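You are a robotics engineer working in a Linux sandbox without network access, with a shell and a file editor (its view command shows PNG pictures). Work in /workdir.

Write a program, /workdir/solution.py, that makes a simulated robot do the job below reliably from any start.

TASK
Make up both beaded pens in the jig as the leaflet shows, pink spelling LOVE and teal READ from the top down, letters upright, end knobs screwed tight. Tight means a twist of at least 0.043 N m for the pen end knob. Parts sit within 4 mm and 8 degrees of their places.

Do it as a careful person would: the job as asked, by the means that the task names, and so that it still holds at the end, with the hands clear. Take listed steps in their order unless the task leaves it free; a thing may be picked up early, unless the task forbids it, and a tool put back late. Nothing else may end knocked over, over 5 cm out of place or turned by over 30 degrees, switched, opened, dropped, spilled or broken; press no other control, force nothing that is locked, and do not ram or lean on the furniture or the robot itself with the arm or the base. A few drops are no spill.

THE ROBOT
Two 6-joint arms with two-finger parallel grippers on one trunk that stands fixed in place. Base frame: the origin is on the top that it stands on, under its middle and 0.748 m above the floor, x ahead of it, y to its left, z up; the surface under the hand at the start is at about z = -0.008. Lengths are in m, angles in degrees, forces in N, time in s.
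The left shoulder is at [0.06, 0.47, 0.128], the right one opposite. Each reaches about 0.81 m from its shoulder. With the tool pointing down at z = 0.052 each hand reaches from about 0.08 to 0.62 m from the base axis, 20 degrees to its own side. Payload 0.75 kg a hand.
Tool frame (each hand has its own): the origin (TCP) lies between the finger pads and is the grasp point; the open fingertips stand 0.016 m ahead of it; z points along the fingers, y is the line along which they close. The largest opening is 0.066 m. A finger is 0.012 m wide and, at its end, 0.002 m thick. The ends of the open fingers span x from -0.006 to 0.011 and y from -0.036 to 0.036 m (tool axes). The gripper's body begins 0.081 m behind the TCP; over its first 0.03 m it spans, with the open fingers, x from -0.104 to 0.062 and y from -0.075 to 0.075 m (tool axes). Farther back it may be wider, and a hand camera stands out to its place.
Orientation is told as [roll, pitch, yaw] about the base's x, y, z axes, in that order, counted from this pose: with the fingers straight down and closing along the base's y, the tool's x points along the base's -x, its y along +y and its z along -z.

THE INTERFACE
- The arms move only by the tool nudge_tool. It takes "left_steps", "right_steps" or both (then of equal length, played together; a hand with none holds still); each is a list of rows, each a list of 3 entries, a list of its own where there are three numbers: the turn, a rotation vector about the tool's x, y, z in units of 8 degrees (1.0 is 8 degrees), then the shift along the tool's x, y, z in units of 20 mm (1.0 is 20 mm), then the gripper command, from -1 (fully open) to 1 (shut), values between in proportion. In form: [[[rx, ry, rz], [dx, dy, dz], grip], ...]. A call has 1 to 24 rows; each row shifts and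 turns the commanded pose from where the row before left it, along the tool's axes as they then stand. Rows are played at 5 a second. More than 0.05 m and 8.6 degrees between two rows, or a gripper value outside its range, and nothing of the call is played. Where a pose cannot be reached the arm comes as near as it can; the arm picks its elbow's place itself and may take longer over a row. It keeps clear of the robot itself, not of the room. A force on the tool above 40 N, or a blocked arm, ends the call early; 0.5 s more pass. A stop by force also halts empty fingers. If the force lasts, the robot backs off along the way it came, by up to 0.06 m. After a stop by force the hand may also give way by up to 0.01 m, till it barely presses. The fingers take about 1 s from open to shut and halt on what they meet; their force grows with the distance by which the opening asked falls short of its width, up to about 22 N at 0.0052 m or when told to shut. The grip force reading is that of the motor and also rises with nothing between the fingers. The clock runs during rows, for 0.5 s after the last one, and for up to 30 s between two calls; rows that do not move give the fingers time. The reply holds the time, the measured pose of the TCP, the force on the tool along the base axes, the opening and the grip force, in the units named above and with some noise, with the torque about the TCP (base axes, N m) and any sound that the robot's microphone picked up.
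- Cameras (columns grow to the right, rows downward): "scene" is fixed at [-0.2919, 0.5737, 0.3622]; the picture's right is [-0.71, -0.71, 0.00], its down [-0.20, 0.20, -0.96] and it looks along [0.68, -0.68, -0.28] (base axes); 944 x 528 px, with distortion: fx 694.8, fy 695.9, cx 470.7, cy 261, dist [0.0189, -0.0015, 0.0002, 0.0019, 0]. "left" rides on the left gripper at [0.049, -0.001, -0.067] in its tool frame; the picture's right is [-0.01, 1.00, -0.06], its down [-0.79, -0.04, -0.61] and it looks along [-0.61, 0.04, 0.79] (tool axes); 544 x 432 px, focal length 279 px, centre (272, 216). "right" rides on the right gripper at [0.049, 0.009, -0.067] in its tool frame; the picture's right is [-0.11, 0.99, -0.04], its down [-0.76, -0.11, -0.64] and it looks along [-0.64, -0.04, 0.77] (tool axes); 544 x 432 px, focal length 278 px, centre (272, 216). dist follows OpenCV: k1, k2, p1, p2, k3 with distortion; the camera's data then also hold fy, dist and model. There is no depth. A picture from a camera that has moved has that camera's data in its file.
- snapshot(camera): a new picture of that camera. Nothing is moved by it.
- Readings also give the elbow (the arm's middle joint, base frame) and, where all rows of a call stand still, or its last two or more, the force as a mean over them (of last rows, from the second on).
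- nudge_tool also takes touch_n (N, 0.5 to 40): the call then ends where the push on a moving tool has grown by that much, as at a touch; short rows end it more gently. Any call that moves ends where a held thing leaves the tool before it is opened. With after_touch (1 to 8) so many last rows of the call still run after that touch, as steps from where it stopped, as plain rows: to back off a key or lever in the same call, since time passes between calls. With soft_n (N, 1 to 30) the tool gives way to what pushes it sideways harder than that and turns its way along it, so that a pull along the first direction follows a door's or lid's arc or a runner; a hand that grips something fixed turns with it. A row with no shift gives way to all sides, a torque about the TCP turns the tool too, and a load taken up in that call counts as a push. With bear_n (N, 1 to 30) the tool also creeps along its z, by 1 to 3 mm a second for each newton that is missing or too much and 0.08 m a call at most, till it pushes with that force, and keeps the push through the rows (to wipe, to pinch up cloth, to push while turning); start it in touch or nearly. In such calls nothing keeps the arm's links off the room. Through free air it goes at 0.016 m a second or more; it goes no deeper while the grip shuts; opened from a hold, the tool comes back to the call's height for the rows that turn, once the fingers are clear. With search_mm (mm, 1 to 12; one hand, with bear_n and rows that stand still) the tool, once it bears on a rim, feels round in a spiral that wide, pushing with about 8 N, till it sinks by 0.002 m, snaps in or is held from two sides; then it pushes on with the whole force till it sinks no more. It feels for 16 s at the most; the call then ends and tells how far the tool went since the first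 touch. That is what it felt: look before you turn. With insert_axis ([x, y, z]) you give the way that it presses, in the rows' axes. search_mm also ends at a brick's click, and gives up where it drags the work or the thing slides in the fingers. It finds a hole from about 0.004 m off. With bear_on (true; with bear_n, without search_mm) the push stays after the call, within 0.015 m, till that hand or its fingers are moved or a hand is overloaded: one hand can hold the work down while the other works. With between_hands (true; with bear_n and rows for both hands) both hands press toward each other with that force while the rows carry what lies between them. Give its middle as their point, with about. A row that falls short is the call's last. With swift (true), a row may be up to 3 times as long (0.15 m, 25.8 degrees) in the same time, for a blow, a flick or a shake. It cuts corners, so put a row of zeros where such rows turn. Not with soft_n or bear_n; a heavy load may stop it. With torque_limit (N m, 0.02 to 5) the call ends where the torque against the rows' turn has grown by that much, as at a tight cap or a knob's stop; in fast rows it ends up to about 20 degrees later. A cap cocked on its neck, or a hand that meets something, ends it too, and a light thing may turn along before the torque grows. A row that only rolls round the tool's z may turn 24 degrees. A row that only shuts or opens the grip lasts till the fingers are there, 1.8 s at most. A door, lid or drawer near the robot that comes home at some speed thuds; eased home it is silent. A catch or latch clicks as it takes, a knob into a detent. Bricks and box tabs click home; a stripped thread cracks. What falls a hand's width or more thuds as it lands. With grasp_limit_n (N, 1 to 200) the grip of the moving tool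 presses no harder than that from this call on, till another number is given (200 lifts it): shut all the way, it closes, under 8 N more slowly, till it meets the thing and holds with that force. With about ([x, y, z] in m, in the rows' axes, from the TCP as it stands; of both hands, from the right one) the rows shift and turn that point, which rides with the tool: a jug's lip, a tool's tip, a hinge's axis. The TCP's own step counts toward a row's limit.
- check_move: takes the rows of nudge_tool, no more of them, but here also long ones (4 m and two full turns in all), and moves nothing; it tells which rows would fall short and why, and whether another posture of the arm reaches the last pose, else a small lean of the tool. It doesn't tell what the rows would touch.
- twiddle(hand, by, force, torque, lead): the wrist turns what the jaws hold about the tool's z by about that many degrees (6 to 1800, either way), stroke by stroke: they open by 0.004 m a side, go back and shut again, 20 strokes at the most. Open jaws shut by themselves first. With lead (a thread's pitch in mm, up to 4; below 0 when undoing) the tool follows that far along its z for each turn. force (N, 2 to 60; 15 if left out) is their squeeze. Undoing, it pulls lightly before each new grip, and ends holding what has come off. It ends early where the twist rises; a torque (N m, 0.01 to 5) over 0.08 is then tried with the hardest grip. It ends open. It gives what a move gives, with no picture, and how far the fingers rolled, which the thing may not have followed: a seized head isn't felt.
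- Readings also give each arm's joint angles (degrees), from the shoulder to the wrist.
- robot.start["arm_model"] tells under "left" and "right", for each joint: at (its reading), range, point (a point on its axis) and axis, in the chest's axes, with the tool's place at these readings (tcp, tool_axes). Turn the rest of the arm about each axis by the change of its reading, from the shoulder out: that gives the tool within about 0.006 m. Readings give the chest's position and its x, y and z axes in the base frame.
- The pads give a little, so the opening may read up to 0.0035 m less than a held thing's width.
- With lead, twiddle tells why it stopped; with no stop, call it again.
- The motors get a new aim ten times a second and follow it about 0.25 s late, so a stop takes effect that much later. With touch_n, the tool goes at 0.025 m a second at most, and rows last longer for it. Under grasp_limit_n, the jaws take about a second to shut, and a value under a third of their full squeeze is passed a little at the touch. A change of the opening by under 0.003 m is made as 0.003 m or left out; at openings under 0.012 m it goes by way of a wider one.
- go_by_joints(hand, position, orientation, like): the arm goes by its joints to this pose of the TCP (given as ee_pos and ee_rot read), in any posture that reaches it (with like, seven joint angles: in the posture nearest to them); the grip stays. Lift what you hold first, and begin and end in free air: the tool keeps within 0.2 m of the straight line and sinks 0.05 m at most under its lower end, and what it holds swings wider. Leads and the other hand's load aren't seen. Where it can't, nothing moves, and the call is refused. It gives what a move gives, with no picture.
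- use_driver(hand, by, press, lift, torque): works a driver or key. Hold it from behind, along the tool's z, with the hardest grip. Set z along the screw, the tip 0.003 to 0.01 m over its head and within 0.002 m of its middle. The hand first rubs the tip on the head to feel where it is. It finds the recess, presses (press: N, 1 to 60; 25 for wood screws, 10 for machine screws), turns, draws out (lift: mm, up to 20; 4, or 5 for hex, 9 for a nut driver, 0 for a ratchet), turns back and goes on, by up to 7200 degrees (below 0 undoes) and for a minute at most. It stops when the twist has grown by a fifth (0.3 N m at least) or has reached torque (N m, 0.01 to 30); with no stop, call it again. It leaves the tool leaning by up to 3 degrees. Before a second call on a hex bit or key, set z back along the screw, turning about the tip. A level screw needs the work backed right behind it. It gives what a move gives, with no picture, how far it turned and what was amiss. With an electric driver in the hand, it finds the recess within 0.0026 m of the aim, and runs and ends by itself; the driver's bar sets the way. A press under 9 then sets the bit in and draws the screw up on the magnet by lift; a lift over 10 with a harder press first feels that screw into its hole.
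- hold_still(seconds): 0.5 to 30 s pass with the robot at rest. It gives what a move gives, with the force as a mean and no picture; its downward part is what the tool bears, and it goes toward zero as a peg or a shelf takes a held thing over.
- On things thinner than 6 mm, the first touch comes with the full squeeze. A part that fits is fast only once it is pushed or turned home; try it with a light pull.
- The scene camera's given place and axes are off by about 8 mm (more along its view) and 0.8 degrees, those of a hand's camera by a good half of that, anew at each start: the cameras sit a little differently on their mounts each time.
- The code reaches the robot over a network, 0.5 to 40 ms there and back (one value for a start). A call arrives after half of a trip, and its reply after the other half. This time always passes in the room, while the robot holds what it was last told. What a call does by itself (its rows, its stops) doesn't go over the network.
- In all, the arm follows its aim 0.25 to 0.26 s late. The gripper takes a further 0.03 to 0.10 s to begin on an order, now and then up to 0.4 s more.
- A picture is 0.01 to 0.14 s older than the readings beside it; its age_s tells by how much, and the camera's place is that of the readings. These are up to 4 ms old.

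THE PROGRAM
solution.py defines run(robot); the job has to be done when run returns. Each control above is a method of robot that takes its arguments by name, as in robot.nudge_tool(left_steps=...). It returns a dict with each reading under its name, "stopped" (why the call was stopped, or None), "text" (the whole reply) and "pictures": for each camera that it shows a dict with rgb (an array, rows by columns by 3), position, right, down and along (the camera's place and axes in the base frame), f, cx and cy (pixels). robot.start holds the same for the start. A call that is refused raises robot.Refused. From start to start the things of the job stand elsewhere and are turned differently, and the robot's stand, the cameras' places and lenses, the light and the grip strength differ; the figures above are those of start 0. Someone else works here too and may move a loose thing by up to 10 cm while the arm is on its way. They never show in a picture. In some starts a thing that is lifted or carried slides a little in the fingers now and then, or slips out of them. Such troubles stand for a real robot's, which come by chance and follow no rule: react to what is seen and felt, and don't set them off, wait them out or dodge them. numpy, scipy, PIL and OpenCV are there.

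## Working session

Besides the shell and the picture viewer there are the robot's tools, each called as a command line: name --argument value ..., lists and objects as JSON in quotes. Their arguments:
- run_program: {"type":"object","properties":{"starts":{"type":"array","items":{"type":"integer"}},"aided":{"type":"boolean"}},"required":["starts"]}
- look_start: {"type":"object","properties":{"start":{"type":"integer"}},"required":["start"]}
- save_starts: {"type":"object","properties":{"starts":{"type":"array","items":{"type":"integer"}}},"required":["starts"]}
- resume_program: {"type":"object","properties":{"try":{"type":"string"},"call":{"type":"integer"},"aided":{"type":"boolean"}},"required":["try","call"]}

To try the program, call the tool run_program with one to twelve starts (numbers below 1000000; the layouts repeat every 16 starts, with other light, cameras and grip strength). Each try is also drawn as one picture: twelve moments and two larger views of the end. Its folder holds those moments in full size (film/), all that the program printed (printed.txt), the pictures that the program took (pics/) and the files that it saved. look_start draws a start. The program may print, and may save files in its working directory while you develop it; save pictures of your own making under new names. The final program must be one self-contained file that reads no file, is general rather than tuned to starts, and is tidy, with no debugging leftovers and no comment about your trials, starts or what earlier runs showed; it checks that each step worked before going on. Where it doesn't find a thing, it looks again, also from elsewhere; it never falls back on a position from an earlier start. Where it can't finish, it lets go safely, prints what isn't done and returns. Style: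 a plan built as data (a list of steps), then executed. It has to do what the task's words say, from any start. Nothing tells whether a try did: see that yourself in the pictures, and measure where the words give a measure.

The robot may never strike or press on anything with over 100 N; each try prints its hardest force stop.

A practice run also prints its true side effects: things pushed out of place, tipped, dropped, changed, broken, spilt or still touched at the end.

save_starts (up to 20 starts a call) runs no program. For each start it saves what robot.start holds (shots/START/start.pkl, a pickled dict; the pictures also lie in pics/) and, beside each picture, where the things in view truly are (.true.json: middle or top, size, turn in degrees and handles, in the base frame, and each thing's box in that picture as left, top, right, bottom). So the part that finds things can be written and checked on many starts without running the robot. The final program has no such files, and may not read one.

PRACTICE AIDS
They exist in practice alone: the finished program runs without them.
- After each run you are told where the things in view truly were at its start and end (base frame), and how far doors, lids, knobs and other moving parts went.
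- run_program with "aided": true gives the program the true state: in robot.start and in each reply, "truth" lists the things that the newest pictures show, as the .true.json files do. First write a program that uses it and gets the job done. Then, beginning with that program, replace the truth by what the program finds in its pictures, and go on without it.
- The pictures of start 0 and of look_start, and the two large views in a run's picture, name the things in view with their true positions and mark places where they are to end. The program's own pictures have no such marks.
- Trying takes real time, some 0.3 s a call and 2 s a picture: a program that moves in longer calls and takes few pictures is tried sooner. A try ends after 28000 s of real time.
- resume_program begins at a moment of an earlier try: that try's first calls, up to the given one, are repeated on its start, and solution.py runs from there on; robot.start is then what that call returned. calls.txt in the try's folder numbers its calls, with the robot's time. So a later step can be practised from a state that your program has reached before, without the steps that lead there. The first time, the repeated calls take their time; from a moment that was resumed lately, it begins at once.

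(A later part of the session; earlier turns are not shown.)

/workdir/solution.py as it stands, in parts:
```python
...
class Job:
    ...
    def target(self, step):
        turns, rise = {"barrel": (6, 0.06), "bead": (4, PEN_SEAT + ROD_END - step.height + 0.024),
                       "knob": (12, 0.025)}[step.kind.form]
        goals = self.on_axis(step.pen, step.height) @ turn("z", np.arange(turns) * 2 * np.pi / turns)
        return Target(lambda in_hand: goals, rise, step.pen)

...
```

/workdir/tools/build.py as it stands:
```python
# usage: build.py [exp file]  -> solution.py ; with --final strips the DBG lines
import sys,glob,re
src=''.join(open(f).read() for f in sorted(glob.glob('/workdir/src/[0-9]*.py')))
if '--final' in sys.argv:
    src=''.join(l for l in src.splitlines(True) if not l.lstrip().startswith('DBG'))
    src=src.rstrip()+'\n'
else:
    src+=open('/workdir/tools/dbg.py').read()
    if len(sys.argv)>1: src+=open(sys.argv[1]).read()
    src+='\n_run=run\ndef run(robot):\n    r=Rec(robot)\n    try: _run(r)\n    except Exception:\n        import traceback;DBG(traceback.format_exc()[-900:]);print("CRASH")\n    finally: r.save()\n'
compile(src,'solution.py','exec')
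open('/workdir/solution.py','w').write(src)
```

```bash
cd /workdir && cat src/50_calib.py src/60_bench.py src/65_table.py
```

```text
# ---------------------------------------------------------------- calibration

def fit_mount(arm, views):
    """Finds where the camera truly sits, and its colour cast, from the fingers in its views."""
    whole = np.ones(views[0].raw.shape[:2], np.float32)
    sights = [Sight(view, FINGERS[side], whole, "black") for view in views for side in FINGERS]

    def poses(x):
        tool = inv(arm.told_mount @ screw(x))
        return [tool @ shift(side * view.width / 2 * EY) for view in views for side in FINGERS]

    sigma = np.r_[4 * MM, 4 * MM, 6 * MM, np.full(3, 0.35 * DEG)]
    fits = [fit_shapes(sights, poses, np.r_[0, down, 0, 0, 0, 0], sigma,
                       (24, 24, 16, 16, 10, 10, 6, 6, 4, 3, 2, 2), np.zeros(6))
            for down in (0, -5 * MM, 5 * MM)]
    fit = max(fits, key=Fit.share)
    arm.mount = arm.told_mount @ screw(fit.x)
    grey = np.mean([np.median(view.rgb[cv2.erode(1 - view.clear(), np.ones((15, 15))) > 0], 0)
                    for view in views], 0)
    arm.balance = grey.mean() / grey
    return fit.share()


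def jig_pose(numbers):
    """Pose of the jig, size included, from x, y, z, heading and size."""
    return shift(numbers[:3]) @ turn("z", numbers[3]) @ scaled(numbers[4])


JIG_PARTS = [(PLATE_SHAPE, None, np.eye(4))] + [
    part for paint, y in SOCKET_Y.items()
    for part in ((LABEL, paint, shift([LABEL_X, y, 0])), (SOCKET, "gold", shift(y * EY)))]


def jig_sights(view, jig):
    sockets = [carry(jig @ shift(y * EY), SOCKET_HULL) for y in SOCKET_Y.values()]
    free, behind = view.clear(), view.clear(sockets)
    return [Sight(view, shape, free if shape is SOCKET else behind, paint)
            for shape, paint, _ in JIG_PARTS]


def label_pairs(view):
    """Guesses of the jig from pink and teal patches that lie as its two labels do."""
    places = {}
    for paint in SOCKET_Y:
        mask = np.uint8((view.tint(paint) > 0.5) & (view.clear() > 0))
        mask = cv2.morphologyEx(mask, cv2.MORPH_CLOSE, np.ones((5, 5), np.uint8))
        boxes = [cv2.minAreaRect(np.float32(view.on_level(patch, PLATE[1, 2])[:, :2]))
                 for patch in patches(mask, 40)]
        places[paint] = [np.array(middle) for middle, size, _ in boxes
                         if 0.03 < max(size) < 0.062 and 0.007 < min(size) < 0.026]
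    for pink, teal in itertools.product(places["pink"], places["teal"]):
        size = norm(pink - teal) / (2 * SOCKET_Y["pink"])
        if 0.75 < size < 1.3:
            numbers = np.r_[(pink + teal) / 2, 0, wrap(heading_of(pink - teal) - 90 * DEG), size]
            numbers[:3] = carry(jig_pose(numbers), -LABEL_X * EX)
            yield jig_pose(numbers)


def spot_jig(view, expected=None):
    """The best match of the jig in one picture: its share of edges and its seeming pose.

    Its drawings on the leaflet seem to lie far off, and are passed over for that.
    """
    best = (0.0, None)
    to_camera = inv(view.pose)
    for jig in [*label_pairs(view), *([] if expected is None else [expected])]:
        fit = fit_shapes(jig_sights(view, jig),
                         lambda x: [to_camera @ jig @ screw(x) @ at for _, _, at in JIG_PARTS],
                         np.zeros(6), np.r_[np.full(3, 0.01), np.full(3, 5 * DEG)],
                         (8, 8, 6, 6, 4, 4, 3, 2, 2))
        share = min(fit.share(), 1.3 * fit.share([2]), 1.3 * fit.share([4]))
        jig = jig @ screw(fit.x)
        near = jig[0, 3] < 0.52 if expected is None else norm((jig - expected)[:3, 3]) < 0.09
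        if near and share > best[0]:
            best = (share, jig)
    return best


def fit_arms(spotted):
    """Calibrates the arms on views of the jig, given with its seeming poses; gives its numbers."""
    arms = list(dict.fromkeys(view.arm for view, _ in spotted))
    marks = np.vstack([PLATE_HULL[1::2]] + [[0, y, SOCKET_TOP] for y in SOCKET_Y.values()])
    pixels = [view.project(carry(seeming, marks)) for view, seeming in spotted]
    first = spotted[0][0].pose @ spotted[0][1]
    prior = np.r_[first[:2, 3], 0, heading_of(first[:, 0]), 1, np.tile(0 * ERROR_SIGMA, len(arms))]
    sigma = np.r_[0.05, 0.05, 0.02, 0.3, 0.06, np.tile(ERROR_SIGMA, len(arms))]

    def jigs(x):
        errors = dict(zip(arms, x[5:].reshape(len(arms), -1)))
        return [inv(view.arm.pose_at(view.q, errors[view.arm]) @ view.arm.mount) @ jig_pose(x)
                for view, _ in spotted]

    def misfit(change):
        gaps = [view.project(carry(jig, marks)) - seen
                for (view, _), jig, seen in zip(spotted, jigs(prior + sigma * change), pixels)]
        return np.r_[np.ravel(gaps), change]

    rough = least_squares(misfit, np.zeros(len(prior)), loss="soft_l1", f_scale=2, ftol=1e-4).x
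    guess = prior + sigma * rough
    for arm, errors in zip(arms, guess[5:].reshape(len(arms), -1)):
        arm.errors = errors
    fit = fit_shapes([sight for view, _ in spotted for sight in jig_sights(view, jig_pose(guess))],
                     lambda x: [jig @ at for jig in jigs(x) for _, _, at in JIG_PARTS],
                     guess, sigma, (4, 3, 2, 2), prior)
    for arm, errors in zip(arms, fit.x[5:].reshape(len(arms), -1)):
        arm.errors = errors
    return fit


# ---------------------------------------------------------------- the bench

SURVEY = [(0.1, 0.22), (0.24, 0.1), (0.38, 0.13), (0.4, 0.33), (0.26, 0.3), (0.22, 0.44)]
REST_JOINTS = DEG * np.array([-12, -38, 112, 0, 100, 0])
CLUTTER = 0.032        # nothing loose on the table is higher than this
FRONT = 0.46           # the leaflets stand beyond this, or beyond a part that lies there
BERTH = 0.015          # the room that a free move keeps


def spread_out(postures, count):
    """Indices of so many postures that differ the most, in the order of a short tour."""
    apart = norm((postures[:, None] - postures) * [3, 2, 2, 1, 1.5, 0.7], axis=-1)
    chosen = [0]
    while len(chosen) < min(count, len(postures)):
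        chosen.append(int(apart[chosen].min(0).argmax()))
    tour = [chosen.pop(0)]
    while chosen:
        tour.append(chosen.pop(int(apart[tour[-1], chosen].argmin())))
    return tour


def gap_between(moving, fixed):
    """The least distance between two sets of balls, for each posture of the first."""
    distances = norm(moving[0][..., None, :] - fixed[0], axis=-1)
    return (distances - moving[1][:, None] - fixed[1]).min((-2, -1))


class Bench:
    """Both arms and the fixed things round them; moves the arms clear of all that."""

    def __init__(self, robot):
        self.robot = robot
        self.arms = [Arm(robot, hand) for hand in SIDE]
        self.jig, self.level, self.size = None, 0.0, 1.0
        self.open_places = [np.zeros(3)]
        self.tops = dict.fromkeys(SOCKET_Y, SOCKET_TOP)

    def other(self, arm):
        return self.arms[1 - self.arms.index(arm)]

    def socket(self, paint, height=0.0):
        """A point on a socket's axis, at a nominal height above the table."""
        return carry(self.jig, np.array([0, SOCKET_Y[paint], height]))

    def jig_gap(self, points, astride=None):
        """How far points are from the jig and its pens, but for the pen that is named."""
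        if self.jig is None:
            return np.ones(points.shape[:-1])
        local = carry(inv(self.jig), points)
        gaps = [norm(local - np.clip(local, *PLATE), axis=-1)]
        for paint, top in self.tops.items():
            aside = norm(local[..., :2] - [0, SOCKET_Y[paint]], axis=-1)
            for radius, height in ((SOCKET_RADIUS, SOCKET_TOP), (10 * MM, top * (paint != astride))):
                gaps.append(np.hypot(np.maximum(aside - radius, 0),
                                     np.maximum(local[..., 2] - height, 0)))
        return self.size * np.min(gaps, 0)

    def room(self, arm, q, floor=CLUTTER, things=None, opening=None, astride=None):
        """The least distance of the arm in these postures from table, leaflet, jig and robot.

        things are further balls to keep off; astride names a pen that is between the fingers.
        """
        middles, radii = arm.balls(q, opening)
        x, y, z = np.moveaxis(middles, -1, 0)
        front = np.max([place[0] + 0.035 - 0.4 * abs(y - place[1]) for place in self.open_places], 0)
        gaps = [z - self.level - floor, np.hypot(x, y) - np.where(z < 0.14, 0.07, 0.03),
                np.maximum(0.92 * (np.maximum(front, FRONT) + 0.4 * z - x), z - 0.26),
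                self.jig_gap(middles, astride)]
        others = filter(None, (things, self.other(arm).balls(REST_JOINTS)))
        return np.min([(np.min(gaps, 0) - radii).min(-1)]
                      + [gap_between((middles, radii), balls) for balls in others], 0)

    def can_be(self, arm, pose, berth=BERTH, **limits):
        """Whether an arm takes a pose with room round it and without being stretched out."""
        q = arm.joints_for(pose)
        return joint_room(q) > 0 and q[2] > 42 * DEG and self.room(arm, q, **limits) > berth

    def leg(self, arm, start, end, ends):
        """Postures from one to another, closer together where room is short, and the room to spare.

        Less room is asked for near the two postures at the ends of the whole way.
        """
        path = np.linspace(start, end, 3 + int(abs(end - start).max() / (1.5 * DEG)))
        room = self.room(arm, path)
        apart = norm((forward(arm.hand, path)[:, None] - forward(arm.hand, ends))[..., :3, 3], axis=-1)
        needed = np.minimum(self.room(arm, ends) - 2 * MM + 0.08 * apart, 8 * MM).min(1)
        strides = norm(np.diff(arm.balls(path)[0], axis=0), axis=-1).max(1)
        rows = np.r_[0, np.cumsum(strides / np.clip(0.8 * room[1:], 0.005, 0.04))]
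        at = np.interp(np.linspace(0, rows[-1], int(rows[-1]) + 2)[1:], rows,
                       np.linspace(0, 1, len(path)))
        return list(start + np.outer(at, end - start)), (room - needed).min()

    def route(self, arm, goal):
        """The quickest of some ways to a posture that come no nearer to things than they must."""
        def ways_out(q):
            pose = arm.pose_at(q)
            raised = [q - DEG * np.array([0, up, -up / 2, 0, 0, 0]) for up in (8, 18, 32)]
            raised += [arm.joints_for(shift(up * EZ) @ pose @ shift(-back * EZ))
                       for up, back in ((0.05, 0), (0.13, 0), (0, 0.06), (0.08, 0.08))]
            return [q] + [high for high in raised if joint_room(high) > min(joint_room(q), 0) - 3 * DEG]

        ends = np.array([arm.q, goal])
        firsts = [(q, self.leg(arm, arm.q, q, ends)) for q in ways_out(arm.q)]
        lasts = [(q, self.leg(arm, q, goal, ends)) for q in ways_out(goal)]
        folded = [np.r_[q[0], REST_JOINTS[1:3], q[3:]] for q in ends]
        for least, over in itertools.product((0, -3 * MM), ([], folded)):
            ways = []
            for (out, first), (back, last) in itertools.product(firsts, lasts):
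                if min(first[1], last[1]) > least:
                    stops = [out, *over, back]
                    legs = [self.leg(arm, a, b, ends) for a, b in zip(stops, stops[1:])]
                    if min(spare for _, spare in legs) > least:
                        ways.append([q for path, _ in (first, *legs, last) for q in path])
            if ways:
                return min(ways, key=len)
        raise Trouble(f"no clear way for the {arm.hand} arm")

    def back_off(self, arm):
        """Raises an arm that is close to something, leaning its tool where the reach ends."""
        for _ in range(8):
            if self.room(arm, arm.q) > 2 * MM:
                return
            higher = shift(0.015 * EZ) @ arm.pose
            arm.follow([arm.joints_for(higher) if arm.reaches(higher) else arm.q - 1.5 * DEG * np.eye(6)[1]], 0.008)

    def go(self, arm, pose, opening=None):
        """Takes an arm to a pose, with its fingers as narrow as may be; the other one makes way."""
        self.rest(self.other(arm))
        if opening and opening < arm.opening:
            arm.grip(opening)
        arm.follow(self.route(arm, arm.joints_for(pose)))
        if opening and opening > arm.opening:
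            arm.grip(opening)

    def rest(self, arm):
        if abs(arm.q - REST_JOINTS).max() > 4 * DEG:
            arm.follow(self.route(arm, REST_JOINTS))

    def sweep(self, arm, aside=(0, 0)):
        """Views of the arm's half of the table, taken as they are asked for."""
        for x, y in np.add(SURVEY, aside):
            for lean in (0, 15, 30):
                pose = hand_pose([x, y * SIDE[arm.hand], 0.22], 0, lean * DEG)
                if self.can_be(arm, pose, opening=FULL_OPENING):
                    self.go(arm, pose, FULL_OPENING)
                    yield arm.look()
                    break

    def set_camera(self, arm):
        for view in self.sweep(arm):
            arm.grip(0.03)
            narrow = arm.look()
            arm.grip(FULL_OPENING)
            if fit_mount(arm, [view, narrow]) > 0.75:
                return
        raise Trouble(f"the {arm.hand} camera does not show its fingers")

    def circle_jig(self, arm, middle):
        """Views of the jig from very different postures."""
        for distances in ((0.19, 0.25), (0.3, 0.36)):
            poses = [arm.aimed_at(middle, distance, arm.bearing(middle) + aside * DEG, lean * DEG,
                                  roll * DEG)
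                     for distance in distances for aside in (0, -45, 45)
                     for lean in (20, 0, -15, 38) for roll in (0, -60, 60, -110, 110)]
            poses = [pose for pose in poses if self.can_be(arm, pose, 0.035)]
            if len(poses) > 5:
                break
        views = []
        for i in spread_out(np.array([arm.joints_for(pose) for pose in poses]), 11) if poses else ():
            self.go(arm, poses[i])
            views.append(arm.look())
        return views

    def calibrate(self):
        """Finds the jig and sets both arms by it; gives the views of the table taken on the way."""
        def spotted(views):
            matches = [(view, *spot_jig(view, self.jig)) for view in views]
            return [(view, inv(view.pose) @ jig)
                    for view, share, jig in sorted(matches, key=lambda m: -m[1]) if share > 0.5]

        self.jig, self.level, self.size = None, 0.0, 1.0
        for arm in self.arms:
            arm.errors = np.zeros_like(ERROR_SIGMA)
        for arm in self.arms:
            self.set_camera(arm)
        for aside in ((0, 0), (0.04, 0.07), (-0.03, -0.08)):
            survey = [view for arm in self.arms[::-1] for view in self.sweep(arm, aside)]
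            seen = spotted(survey)
            if seen:
                break
        else:
            raise Trouble("the jig was not found")
        self.jig = seen[0][0].pose @ seen[0][1]
        views = [view for view, _ in seen]
        for arm in self.arms:
            views += self.circle_jig(arm, self.jig[:3, 3] + 0.02 * EZ)
        for _ in range(2):
            seen = spotted(views)
            fit = fit_arms(seen)
            self.jig, self.level, self.size = jig_pose(fit.x), fit.x[2], fit.x[4]
        if len(seen) < 6 or fit.share() < 0.5:
            raise Trouble("the views of the jig do not agree")
        DBG("calib", [sum(v.arm is a for v, _ in seen) for a in self.arms], fit.share(), fit.x[:5], fit.spread[:5] * 1000)
        return survey


# ---------------------------------------------------------------- the loose parts

LOOKALIKES = {Kind("knob", "gold"): (Kind("bead", "yellow", "A"), Kind("bead", "orange", "O"))}
SURE = {"bead": 0.68, "knob": 0.68, "barrel": 0.55}     # the mark that close views must give
# Places on and behind the jig (in its frame) that a sweep over the table does not show.
NOOKS = MM * np.array([[0, 0, 21], [20, 68, 21], [20, -68, 21], [50, 28, 8], [50, -28, 8]])


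@dataclass(eq=False)
class Part:
    kind: Kind
    pose: np.ndarray
    mark: float

    @property
    def place(self):
        return self.pose[:3, 3]

    def balls(self, pose=None):
        """Middles and radii of balls that cover the part."""
        pen = [(z, 7 if abs(z) < 40 else 3) for z in range(-48, 105, 10)]
        heights, radii = MM * np.array(pen if self.kind.form == "barrel" else [(0, 10.5)]).T
        return carry(self.pose if pose is None else pose, np.outer(heights, EZ)), radii

    def gap(self, point):
        middles, radii = self.balls()
        return (norm(middles[:, :2] - point[:2], axis=1) - radii).min()


class Table:
    """Keeps track of the parts that are still to be used."""

    def __init__(self, bench, kinds):
        self.bench, self.kinds = bench, list(kinds)
        self.overview, self.parts, self.doubtful = [], [], []

    def level_under(self, place):
        """The height of the jig's plate if a place is over it, else that of the table."""
        local = carry(inv(self.bench.jig), place)
        on_plate = np.array_equal(local[:2], np.clip(local, *PLATE)[:2])
        return self.bench.level + on_plate * self.bench.size * PLATE[1, 2]

    def scene(self, view, place=np.zeros(3)):
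        """A view with the mask of where the jig leaves what lies level with a place in sight."""
        jig, tops = self.bench.jig, self.bench.tops
        hulls = [carry(jig, PLATE_HULL)] * int(self.level_under(place) == self.bench.level)
        for paint, y in SOCKET_Y.items():
            pen = prism_corners(polygon(14 * MM, 6), SOCKET_TOP, tops[paint])
            hulls += [carry(jig @ shift(y * EY), hull) for hull in (SOCKET_HULL, pen)]
        return view, view.clear(hulls)

    def survey(self, views, tilts=(0,)):
        """Lists what looks like the parts; the surest kinds claim their places first."""
        self.overview = scenes = [self.scene(view) for view in views]
        self.parts, self.doubtful = [], []
        for kind in sorted(dict.fromkeys(self.kinds), key=lambda k: (k.paint == "white", k.form == "knob")):
            found = []
            for mark, pose in sightings(scenes, kind, self.bench.level, self.bench.size, tilts):
                if mark > 0.35 and all(part.gap(pose[:3, 3]) > 3 * MM for part in self.parts):
                    found.append(Part(kind, pose, mark))
                    share = self.measure(found[-1], showing(scenes, kind, pose) or scenes)
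                    astray = max(norm(pose[:3, 3] - self.bench.jig[:3, 3]) - 0.35, 0)
                    found[-1].mark = 0.6 * mark + 0.4 * share - astray
            found.sort(key=lambda part: -part.mark)
            self.parts += found[:self.kinds.count(kind)]
            self.doubtful += found[self.kinds.count(kind):]

    def measure(self, part, scenes):
        """Sets a part's pose by its edges in some views; gives the share of them that is found."""
        sights = [sight_of(view, part.kind, clear) for view, clear in scenes]
        if part.kind.form != "barrel":
            sigma = [4, 4, 0.5, 0.1, 0.1, 10 if part.kind.form == "bead" or on_side(part.pose) else 0.1]
            part.pose, fit = fit_pose(sights, part.pose, sigma, reaches=(5, 4, 3, 3, 2, 2))
            return fit.share()
        part.pose, fit = fit_pose(sights, part.pose, [5, 5, 5, 1, 6, 0.1], part.pose, (8, 6, 4, 3, 2, 2))
        part.pose = max((part.pose, part.pose @ turn("y", np.pi)),
                        key=lambda pen: find_rod_end(scenes, pen, 0.06, np.full(3, 2 * MM))[1])
        return fit.share()

    def things(self, but=None, cores=False):
        """Balls that cover the other parts, or only their cores if a finger may brush them."""
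        balls = [part.balls() for part in self.parts if part is not but]
        if not balls:
            return None
        middles, radii = (np.concatenate(column) for column in zip(*balls))
        return middles, radii / (2 if cores else 1)

    def outlooks(self, place):
        """Cost, arm, tool pose and ray of the ways to see a place aslant and past the jig."""
        bench = self.bench
        for arm, distance, lean, aside in itertools.product(
                bench.arms, (0.16, 0.2, 0.25), (20, 35, 5, -10), range(-90, 91, 30)):
            pose = arm.aimed_at(place, distance, arm.bearing(place) + aside * DEG, lean * DEG)
            if bench.can_be(arm, pose, 0.01, opening=0.05):
                ray = pose[:3, :3] @ GAZE
                past = bench.jig_gap(place - np.outer(np.arange(0.02, distance, 0.005), ray)).min()
                cost = (max(12 - past / MM, 0) + 50 * distance + abs(lean - 23) / 10
                        + abs(aside) / 90 + 5 * norm(place - shoulder(arm.hand)))
                yield cost, arm, pose, ray

    def look_at(self, place):
        """Two scenes of a place, from different sides where that can be done."""
        def cost(pair):
            apart = angle_between(pair[0][3], pair[1][3])
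            return pair[0][0] + pair[1][0] - 12 * min(apart, 30 * DEG)

        pairs = [pair for pair in itertools.combinations_with_replacement(self.outlooks(place), 2)
                 if pair[0][1] is pair[1][1]]
        scenes = []
        for _, arm, pose, _ in min(pairs, default=(), key=cost):
            self.bench.go(arm, pose, 0.05)
            scenes.append(self.scene(arm.look(), place))
        return scenes

    def examine(self, kind, pose, scenes):
        """The way of lying at about this place that agrees best with close views."""
        scenes, place, ways = showing(scenes, kind, pose) or scenes, pose[:3, 3], []
        for tilt in {"barrel": (0,), "bead": (0, 90), "knob": (0, 90, 180)}[kind.form]:
            poses = [pose] if kind.form == "barrel" else list(
                ways_to_lie(kind, place, self.level_under(place), self.bench.size, (tilt,)))
            rough = max((judge(view, kind, poses, clear, 4 * MM) for view, clear in scenes),
                        key=lambda result: result[0])
            part = Part(kind, rough[1], 0)
            share = self.measure(part, scenes)
            for flip in (0, np.pi)[:1 + (kind.form == "bead")]:
                way = part.pose @ turn("x", flip)
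                alike = np.mean([judge(view, kind, [way], clear, MM)[0] for view, clear in scenes])
                mark = 0.7 * alike + 0.3 * share - 0.04 * (tilt_of(way) > 45 * DEG)
                if kind.form == "bead":
                    mark = 0.5 * mark + 0.5 * reading(scenes, kind, way)
                DBG("  examine", kind, round(tilt_of(way) / DEG), part.place, alike, share, mark) if mark > 0.7 or tilt + flip == 0 else 0
                ways.append(Part(kind, way, mark))
        return max(ways, key=lambda part: part.mark)

    def confirm(self, kind, place):
        """The part of a kind that close views show at or near a place, or None."""
        scenes, level = self.look_at(place), self.level_under(place)
        found = sightings(scenes, kind, level, self.bench.size, (0, 90))
        found.sort(key=lambda sighting: max(norm(sighting[1][:3, 3] - place), 0.025))
        for mark, pose in found:
            if mark < 0.42 or self.level_under(pose[:3, 3]) != level:
                continue
            part, close = self.examine(kind, pose, scenes), scenes
            if part.mark > SURE[kind.form] - 0.18 and norm((part.place - place)[:2]) > 0.035:
                close = self.look_at(part.place) or scenes
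                part = self.examine(kind, part.pose, close)
            rivals = (self.examine(rival, part.pose, close) for rival in LOOKALIKES.get(kind, ()))
            DBG("confirm", kind, part.place, tilt_of(part.pose) / DEG, part.mark)
            if part.mark > SURE[kind.form] and all(rival.mark < SURE["bead"] for rival in rivals):
                return part
        return None

    def places_to_look(self, kind, order):
        """Where a part was last seen, then whatever looks like it on the table, and the jig."""
        for aside in (None, (0, 0), (0.04, 0.07), (-0.04, -0.08)):
            if aside:
                views = [view for arm in self.bench.arms for view in self.bench.sweep(arm, aside)]
                self.survey(views, (0, 90))
            for guess in (sorted((part for part in self.parts if part.kind == kind), key=order)
                          + [part for part in self.doubtful if part.kind == kind][:4]):
                yield guess.place
                for known in (self.parts, self.doubtful):
                    known[:] = [part for part in known if part is not guess]
            if aside:
                yield from carry(self.bench.jig, NOOKS)

    def find(self, kind, order):
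        """Looks for a part of a kind; of like parts, that with the lowest order comes first."""
        for place in self.places_to_look(kind, order):
            part = self.confirm(kind, place)
            if part:
                self.parts = [other for other in self.parts if other.gap(part.place) > 0
                              and not (other.kind == kind and other.gap(place) < 0)] + [part]
                self.bench.open_places.append(part.place.copy())
                return part
        raise Trouble(f"the {kind} was not found")

    def bare(self, spot, scenes):
        """Whether these views show nothing but table round a spot."""
        grid = spot + np.c_[np.mgrid[-32:33:1.5, -32:33:1.5].reshape(2, -1).T * MM, np.zeros(44 ** 2)]
        busy = []
        for view, clear in scenes:
            pixels = view.pixels(grid)
            if sample(clear, pixels).mean() > 0.9:
                slope = norm([sample(image, pixels) for image in view.slopes], axis=(0, 2))
                busy.append(np.mean(slope > 0.08 * np.median(sample(view.rgb, pixels))))
        return min(busy, default=1) < 0.004

    def free_spots(self):
        """Places to put a part down, those that both arms reach first."""
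        bench = self.bench
        spots = [np.array([x, y, bench.level]) for x in np.arange(0.16, 0.41, 0.04)
                 for y in np.arange(-0.32, 0.33, 0.04)]
        for spot in sorted(spots, key=lambda spot: norm(spot - [0.2, bench.jig[1, 3] / 4, 0])):
            local = carry(inv(bench.jig), spot)
            if (norm(local - np.clip(local, *PLATE)) > 0.06
                    and all(part.gap(spot) > 0.035 for part in self.parts) and self.bare(spot, self.overview)):
                yield spot
```

```bash
cd /workdir && tail -22 src/80_job.py; head -14 src/70_hands.py; python tools/build.py --final; awk 'length>100' solution.py | wc -l; python -m pyflakes solution.py 2>&1 | head; python -m pycodestyle --version 2>&1 | head -1
```

```text
    def withdraw(self):
        """Lays down what is still held and takes both hands clear, as far as that can be done."""
        for move, *arms in [(self.hands.recover,)] + [(self.bench.rest, arm) for arm in self.bench.arms]:
            try:
                move(*arms)
            except Trouble as trouble:
                print(f"While withdrawing: {trouble}.")


def run(robot):
    job, to_do = Job(robot), list(PLAN)
    try:
        while to_do:
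            DBG("STEP", len(PLAN) - len(to_do), to_do[0]); save_job(job, len(PLAN) - len(to_do))
            job.carry_out(to_do[0])
            to_do.pop(0)
    except Trouble as trouble:
        print(f"Giving up: {trouble}.")
    job.withdraw()
    for step in to_do:
        print(f"Not done: {step}")
# ---------------------------------------------------------------- taking and holding

GAP = 0.026            # the opening with which a part is taken and left
FLATS = 11.75 * MM     # a smaller opening holds a barrel by its flats, not by its corners
EASY = 12              # the strain up to which a hold is used without looking for another way
LEANS = {"bead": (25, 35, 15, 42, 5, -15, -30), "knob": (15, 25, 5, 35, 42, -15, -30),
         "barrel": (-30, -36, -20, -10, 5)}
# Opening and offset along the pads (mm), skew and sideways cant (degrees), and what a pinch costs.
PINCHES = [(26, 0, 0, 0, 0), (21, 0, 0, 0, 2), (21, 2.5, 0, 0, 4), (21, -2.5, 0, 0, 4),
           (23, 0, 15, 0, 6), (23, 0, -15, 0, 6)]
ROUGH_PINCHES = [(21 + min(abs(skew), 30) / 6 + abs(cant) / 8, 0, skew, cant,
                  4 + (abs(skew) + abs(cant)) / 7)
                 for skew in (0, 15, -15, 30, -30, 45) for cant in (0, 15, -15, 28, -28)]
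ROUGH_PINCHES += [(22, offset, 0, 0, 3) for offset in (12, -12, 24)]
25
python3.13: No module named pyflakes
python3.13: No module named pycodestyle
```

```bash
cd /workdir && cp -r src old/src_037 && awk 'length>100 && $0 !~ /^ *DBG/ {print FILENAME":"FNR": "$0}' src/*.py; cat tools/ed.py
python - <<'E'
import ast,re,collections
s=open('/workdir/solution.py').read()
t=ast.parse(s)
names=collections.Counter(re.findall(r'[A-Za-z_]\w*',s))
for n in ast.walk(t):
    if isinstance(n,(ast.FunctionDef,ast.ClassDef)) and names[n.name]<2: print('unused def',n.name)
for n in t.body:
    if isinstance(n,ast.Assign):
        for x in ast.walk(n.targets[0]):
            if isinstance(x,ast.Name) and names[x.id]<2: print('unused const',x.id)
# attrs stored but never loaded
st=set();ld=set()
for n in ast.walk(t):
    if isinstance(n,ast.Attribute): (st if isinstance(n.ctx,ast.Store) else ld).add(n.attr)
print('attrs',st-ld)
for c in t.body:
    if isinstance(c,ast.ClassDef):
        for n in c.body:
            if isinstance(n,ast.FunctionDef) and n.name not in ld and not n.name.startswith('__'): print('method',c.name,n.name)
            if isinstance(n,ast.AnnAssign) and n.target.id not in ld: print('field',c.name,n.target.id)
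for f in ast.walk(t):
    if isinstance(f,ast.FunctionDef):
        S={x.id for x in ast.walk(f) if isinstance(x,ast.Name) and isinstance(x.ctx,ast.Store)}|{a.arg for a in f.args.args}
        L={x.id for x in ast.walk(f) if isinstance(x,ast.Name) and isinstance(x.ctx,ast.Load)}
        if S-L-{'_','self'}: print('local',f.name,S-L-{'_','self'})
E
```

```text
src/37_rod.py:36:         marks = np.mean([rod_evidence(view, clear, ends, norm(pen[:3, 2]) * unit(ends - pivot), length)
src/40_arm.py:86:         balls = np.vstack([HAND_BALLS, finger, finger * [1, -1, 1, 1], *([] if opening else [self.load])])
src/60_bench.py:53:             for radius, height in ((SOCKET_RADIUS, SOCKET_TOP), (10 * MM, top * (paint != astride))):
src/60_bench.py:65:         front = np.max([place[0] + 0.035 - 0.4 * abs(y - place[1]) for place in self.open_places], 0)
src/60_bench.py:85:         apart = norm((forward(arm.hand, path)[:, None] - forward(arm.hand, ends))[..., :3, 3], axis=-1)
src/60_bench.py:100:             return [q] + [high for high in raised if joint_room(high) > min(joint_room(q), 0) - 3 * DEG]
src/60_bench.py:124:             arm.follow([arm.joints_for(higher) if arm.reaches(higher) else arm.q - 1.5 * DEG * np.eye(6)[1]], 0.008)
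src/60_bench.py:169:         for i in spread_out(np.array([arm.joints_for(pose) for pose in poses]), 11) if poses else ():
src/65_table.py:56:         for kind in sorted(dict.fromkeys(self.kinds), key=lambda k: (k.paint == "white", k.form == "knob")):
src/65_table.py:72:             sigma = [4, 4, 0.5, 0.1, 0.1, 10 if part.kind.form == "bead" or on_side(part.pose) else 0.1]
src/65_table.py:75:         part.pose, fit = fit_pose(sights, part.pose, [5, 5, 5, 1, 6, 0.1], part.pose, (8, 6, 4, 3, 2, 2))
src/65_table.py:180:         grid = spot + np.c_[np.mgrid[-32:33:1.5, -32:33:1.5].reshape(2, -1).T * MM, np.zeros(44 ** 2)]
src/65_table.py:197:                     and all(part.gap(spot) > 0.035 for part in self.parts) and self.bare(spot, self.overview)):
src/70_hands.py:109:                 cost += 5 * sum(norm(pose_error(tool, failed) / np.repeat([8 * MM, 20 * DEG], 3)) < 1
src/70_hands.py:118:                     best = Hold(arm, part, opening, inv(part.pose) @ tool, in_hand, target, goal, limit)
src/70_hands.py:143:         return self.choose(part, Target(lambda _: [part.pose], 0.012, rough=rough), limit) is not None
src/70_hands.py:245:             arm.correct(hold.tool_for(shift(start * max(short - stride, 0) / start[2]) @ goal), slack)
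src/80_job.py:65:         goals = self.on_axis(step.pen, step.height) @ turn("z", np.arange(turns) * 2 * np.pi / turns)
src/80_job.py:82:             part = self.table.find(step.kind, lambda part: (not boxed_in(part, EASY), not boxed_in(part, 7)))
src/80_job.py:117:         leaning = [hand_pose(above, arm.bearing(above) + aside * DEG, 40 * DEG) for aside in (0, -30, 30)]
src/80_job.py:142:             end = self.sight_rod(hold, step.pen, min(PEN_SEAT + ROD_END - step.height + foot - 4 * MM, 0.025))
src/80_job.py:148:                 if not hands.watch(hold, arm.settle(hold.tool_for(touching, 2.5 * MM), 0.4 * MM, 1 * MM)):
src/80_job.py:200:         """The postures in which an arm turns a tool pose clockwise about a pen, as far as it can."""
src/80_job.py:207:                 if (joint_room(q) < 4 * DEG or q[2] < 45 * DEG or abs(q - halves[-1][-1]).max() > 30 * DEG
src/80_job.py:305:         for move, *arms in [(self.hands.recover,)] + [(self.bench.rest, arm) for arm in self.bench.arms]:
def sub(p,a,b):
    import glob
    p=glob.glob(f'/workdir/src/{p}*.py')[0];s=open(p).read();assert s.count(a)==1,(p,a,s.count(a));open(p,'w').write(s.replace(a,b))
def span(p,a,b,new):
    """replace from the start of a up to the start of b (b None: to the end)"""
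    import glob
    p=glob.glob(f'/workdir/src/{p}*.py')[0];s=open(p).read();assert s.count(a)==1,(p,a,s.count(a));i=s.index(a);j=len(s) if b is None else s.index(b,i);open(p,'w').write(s[:i]+new+s[j:])
attrs set()
field Fit spread
method Bench socket
method Job free
method Job seat
method Job thread
method Job tighten
method Job square
local survey {'step'}
```

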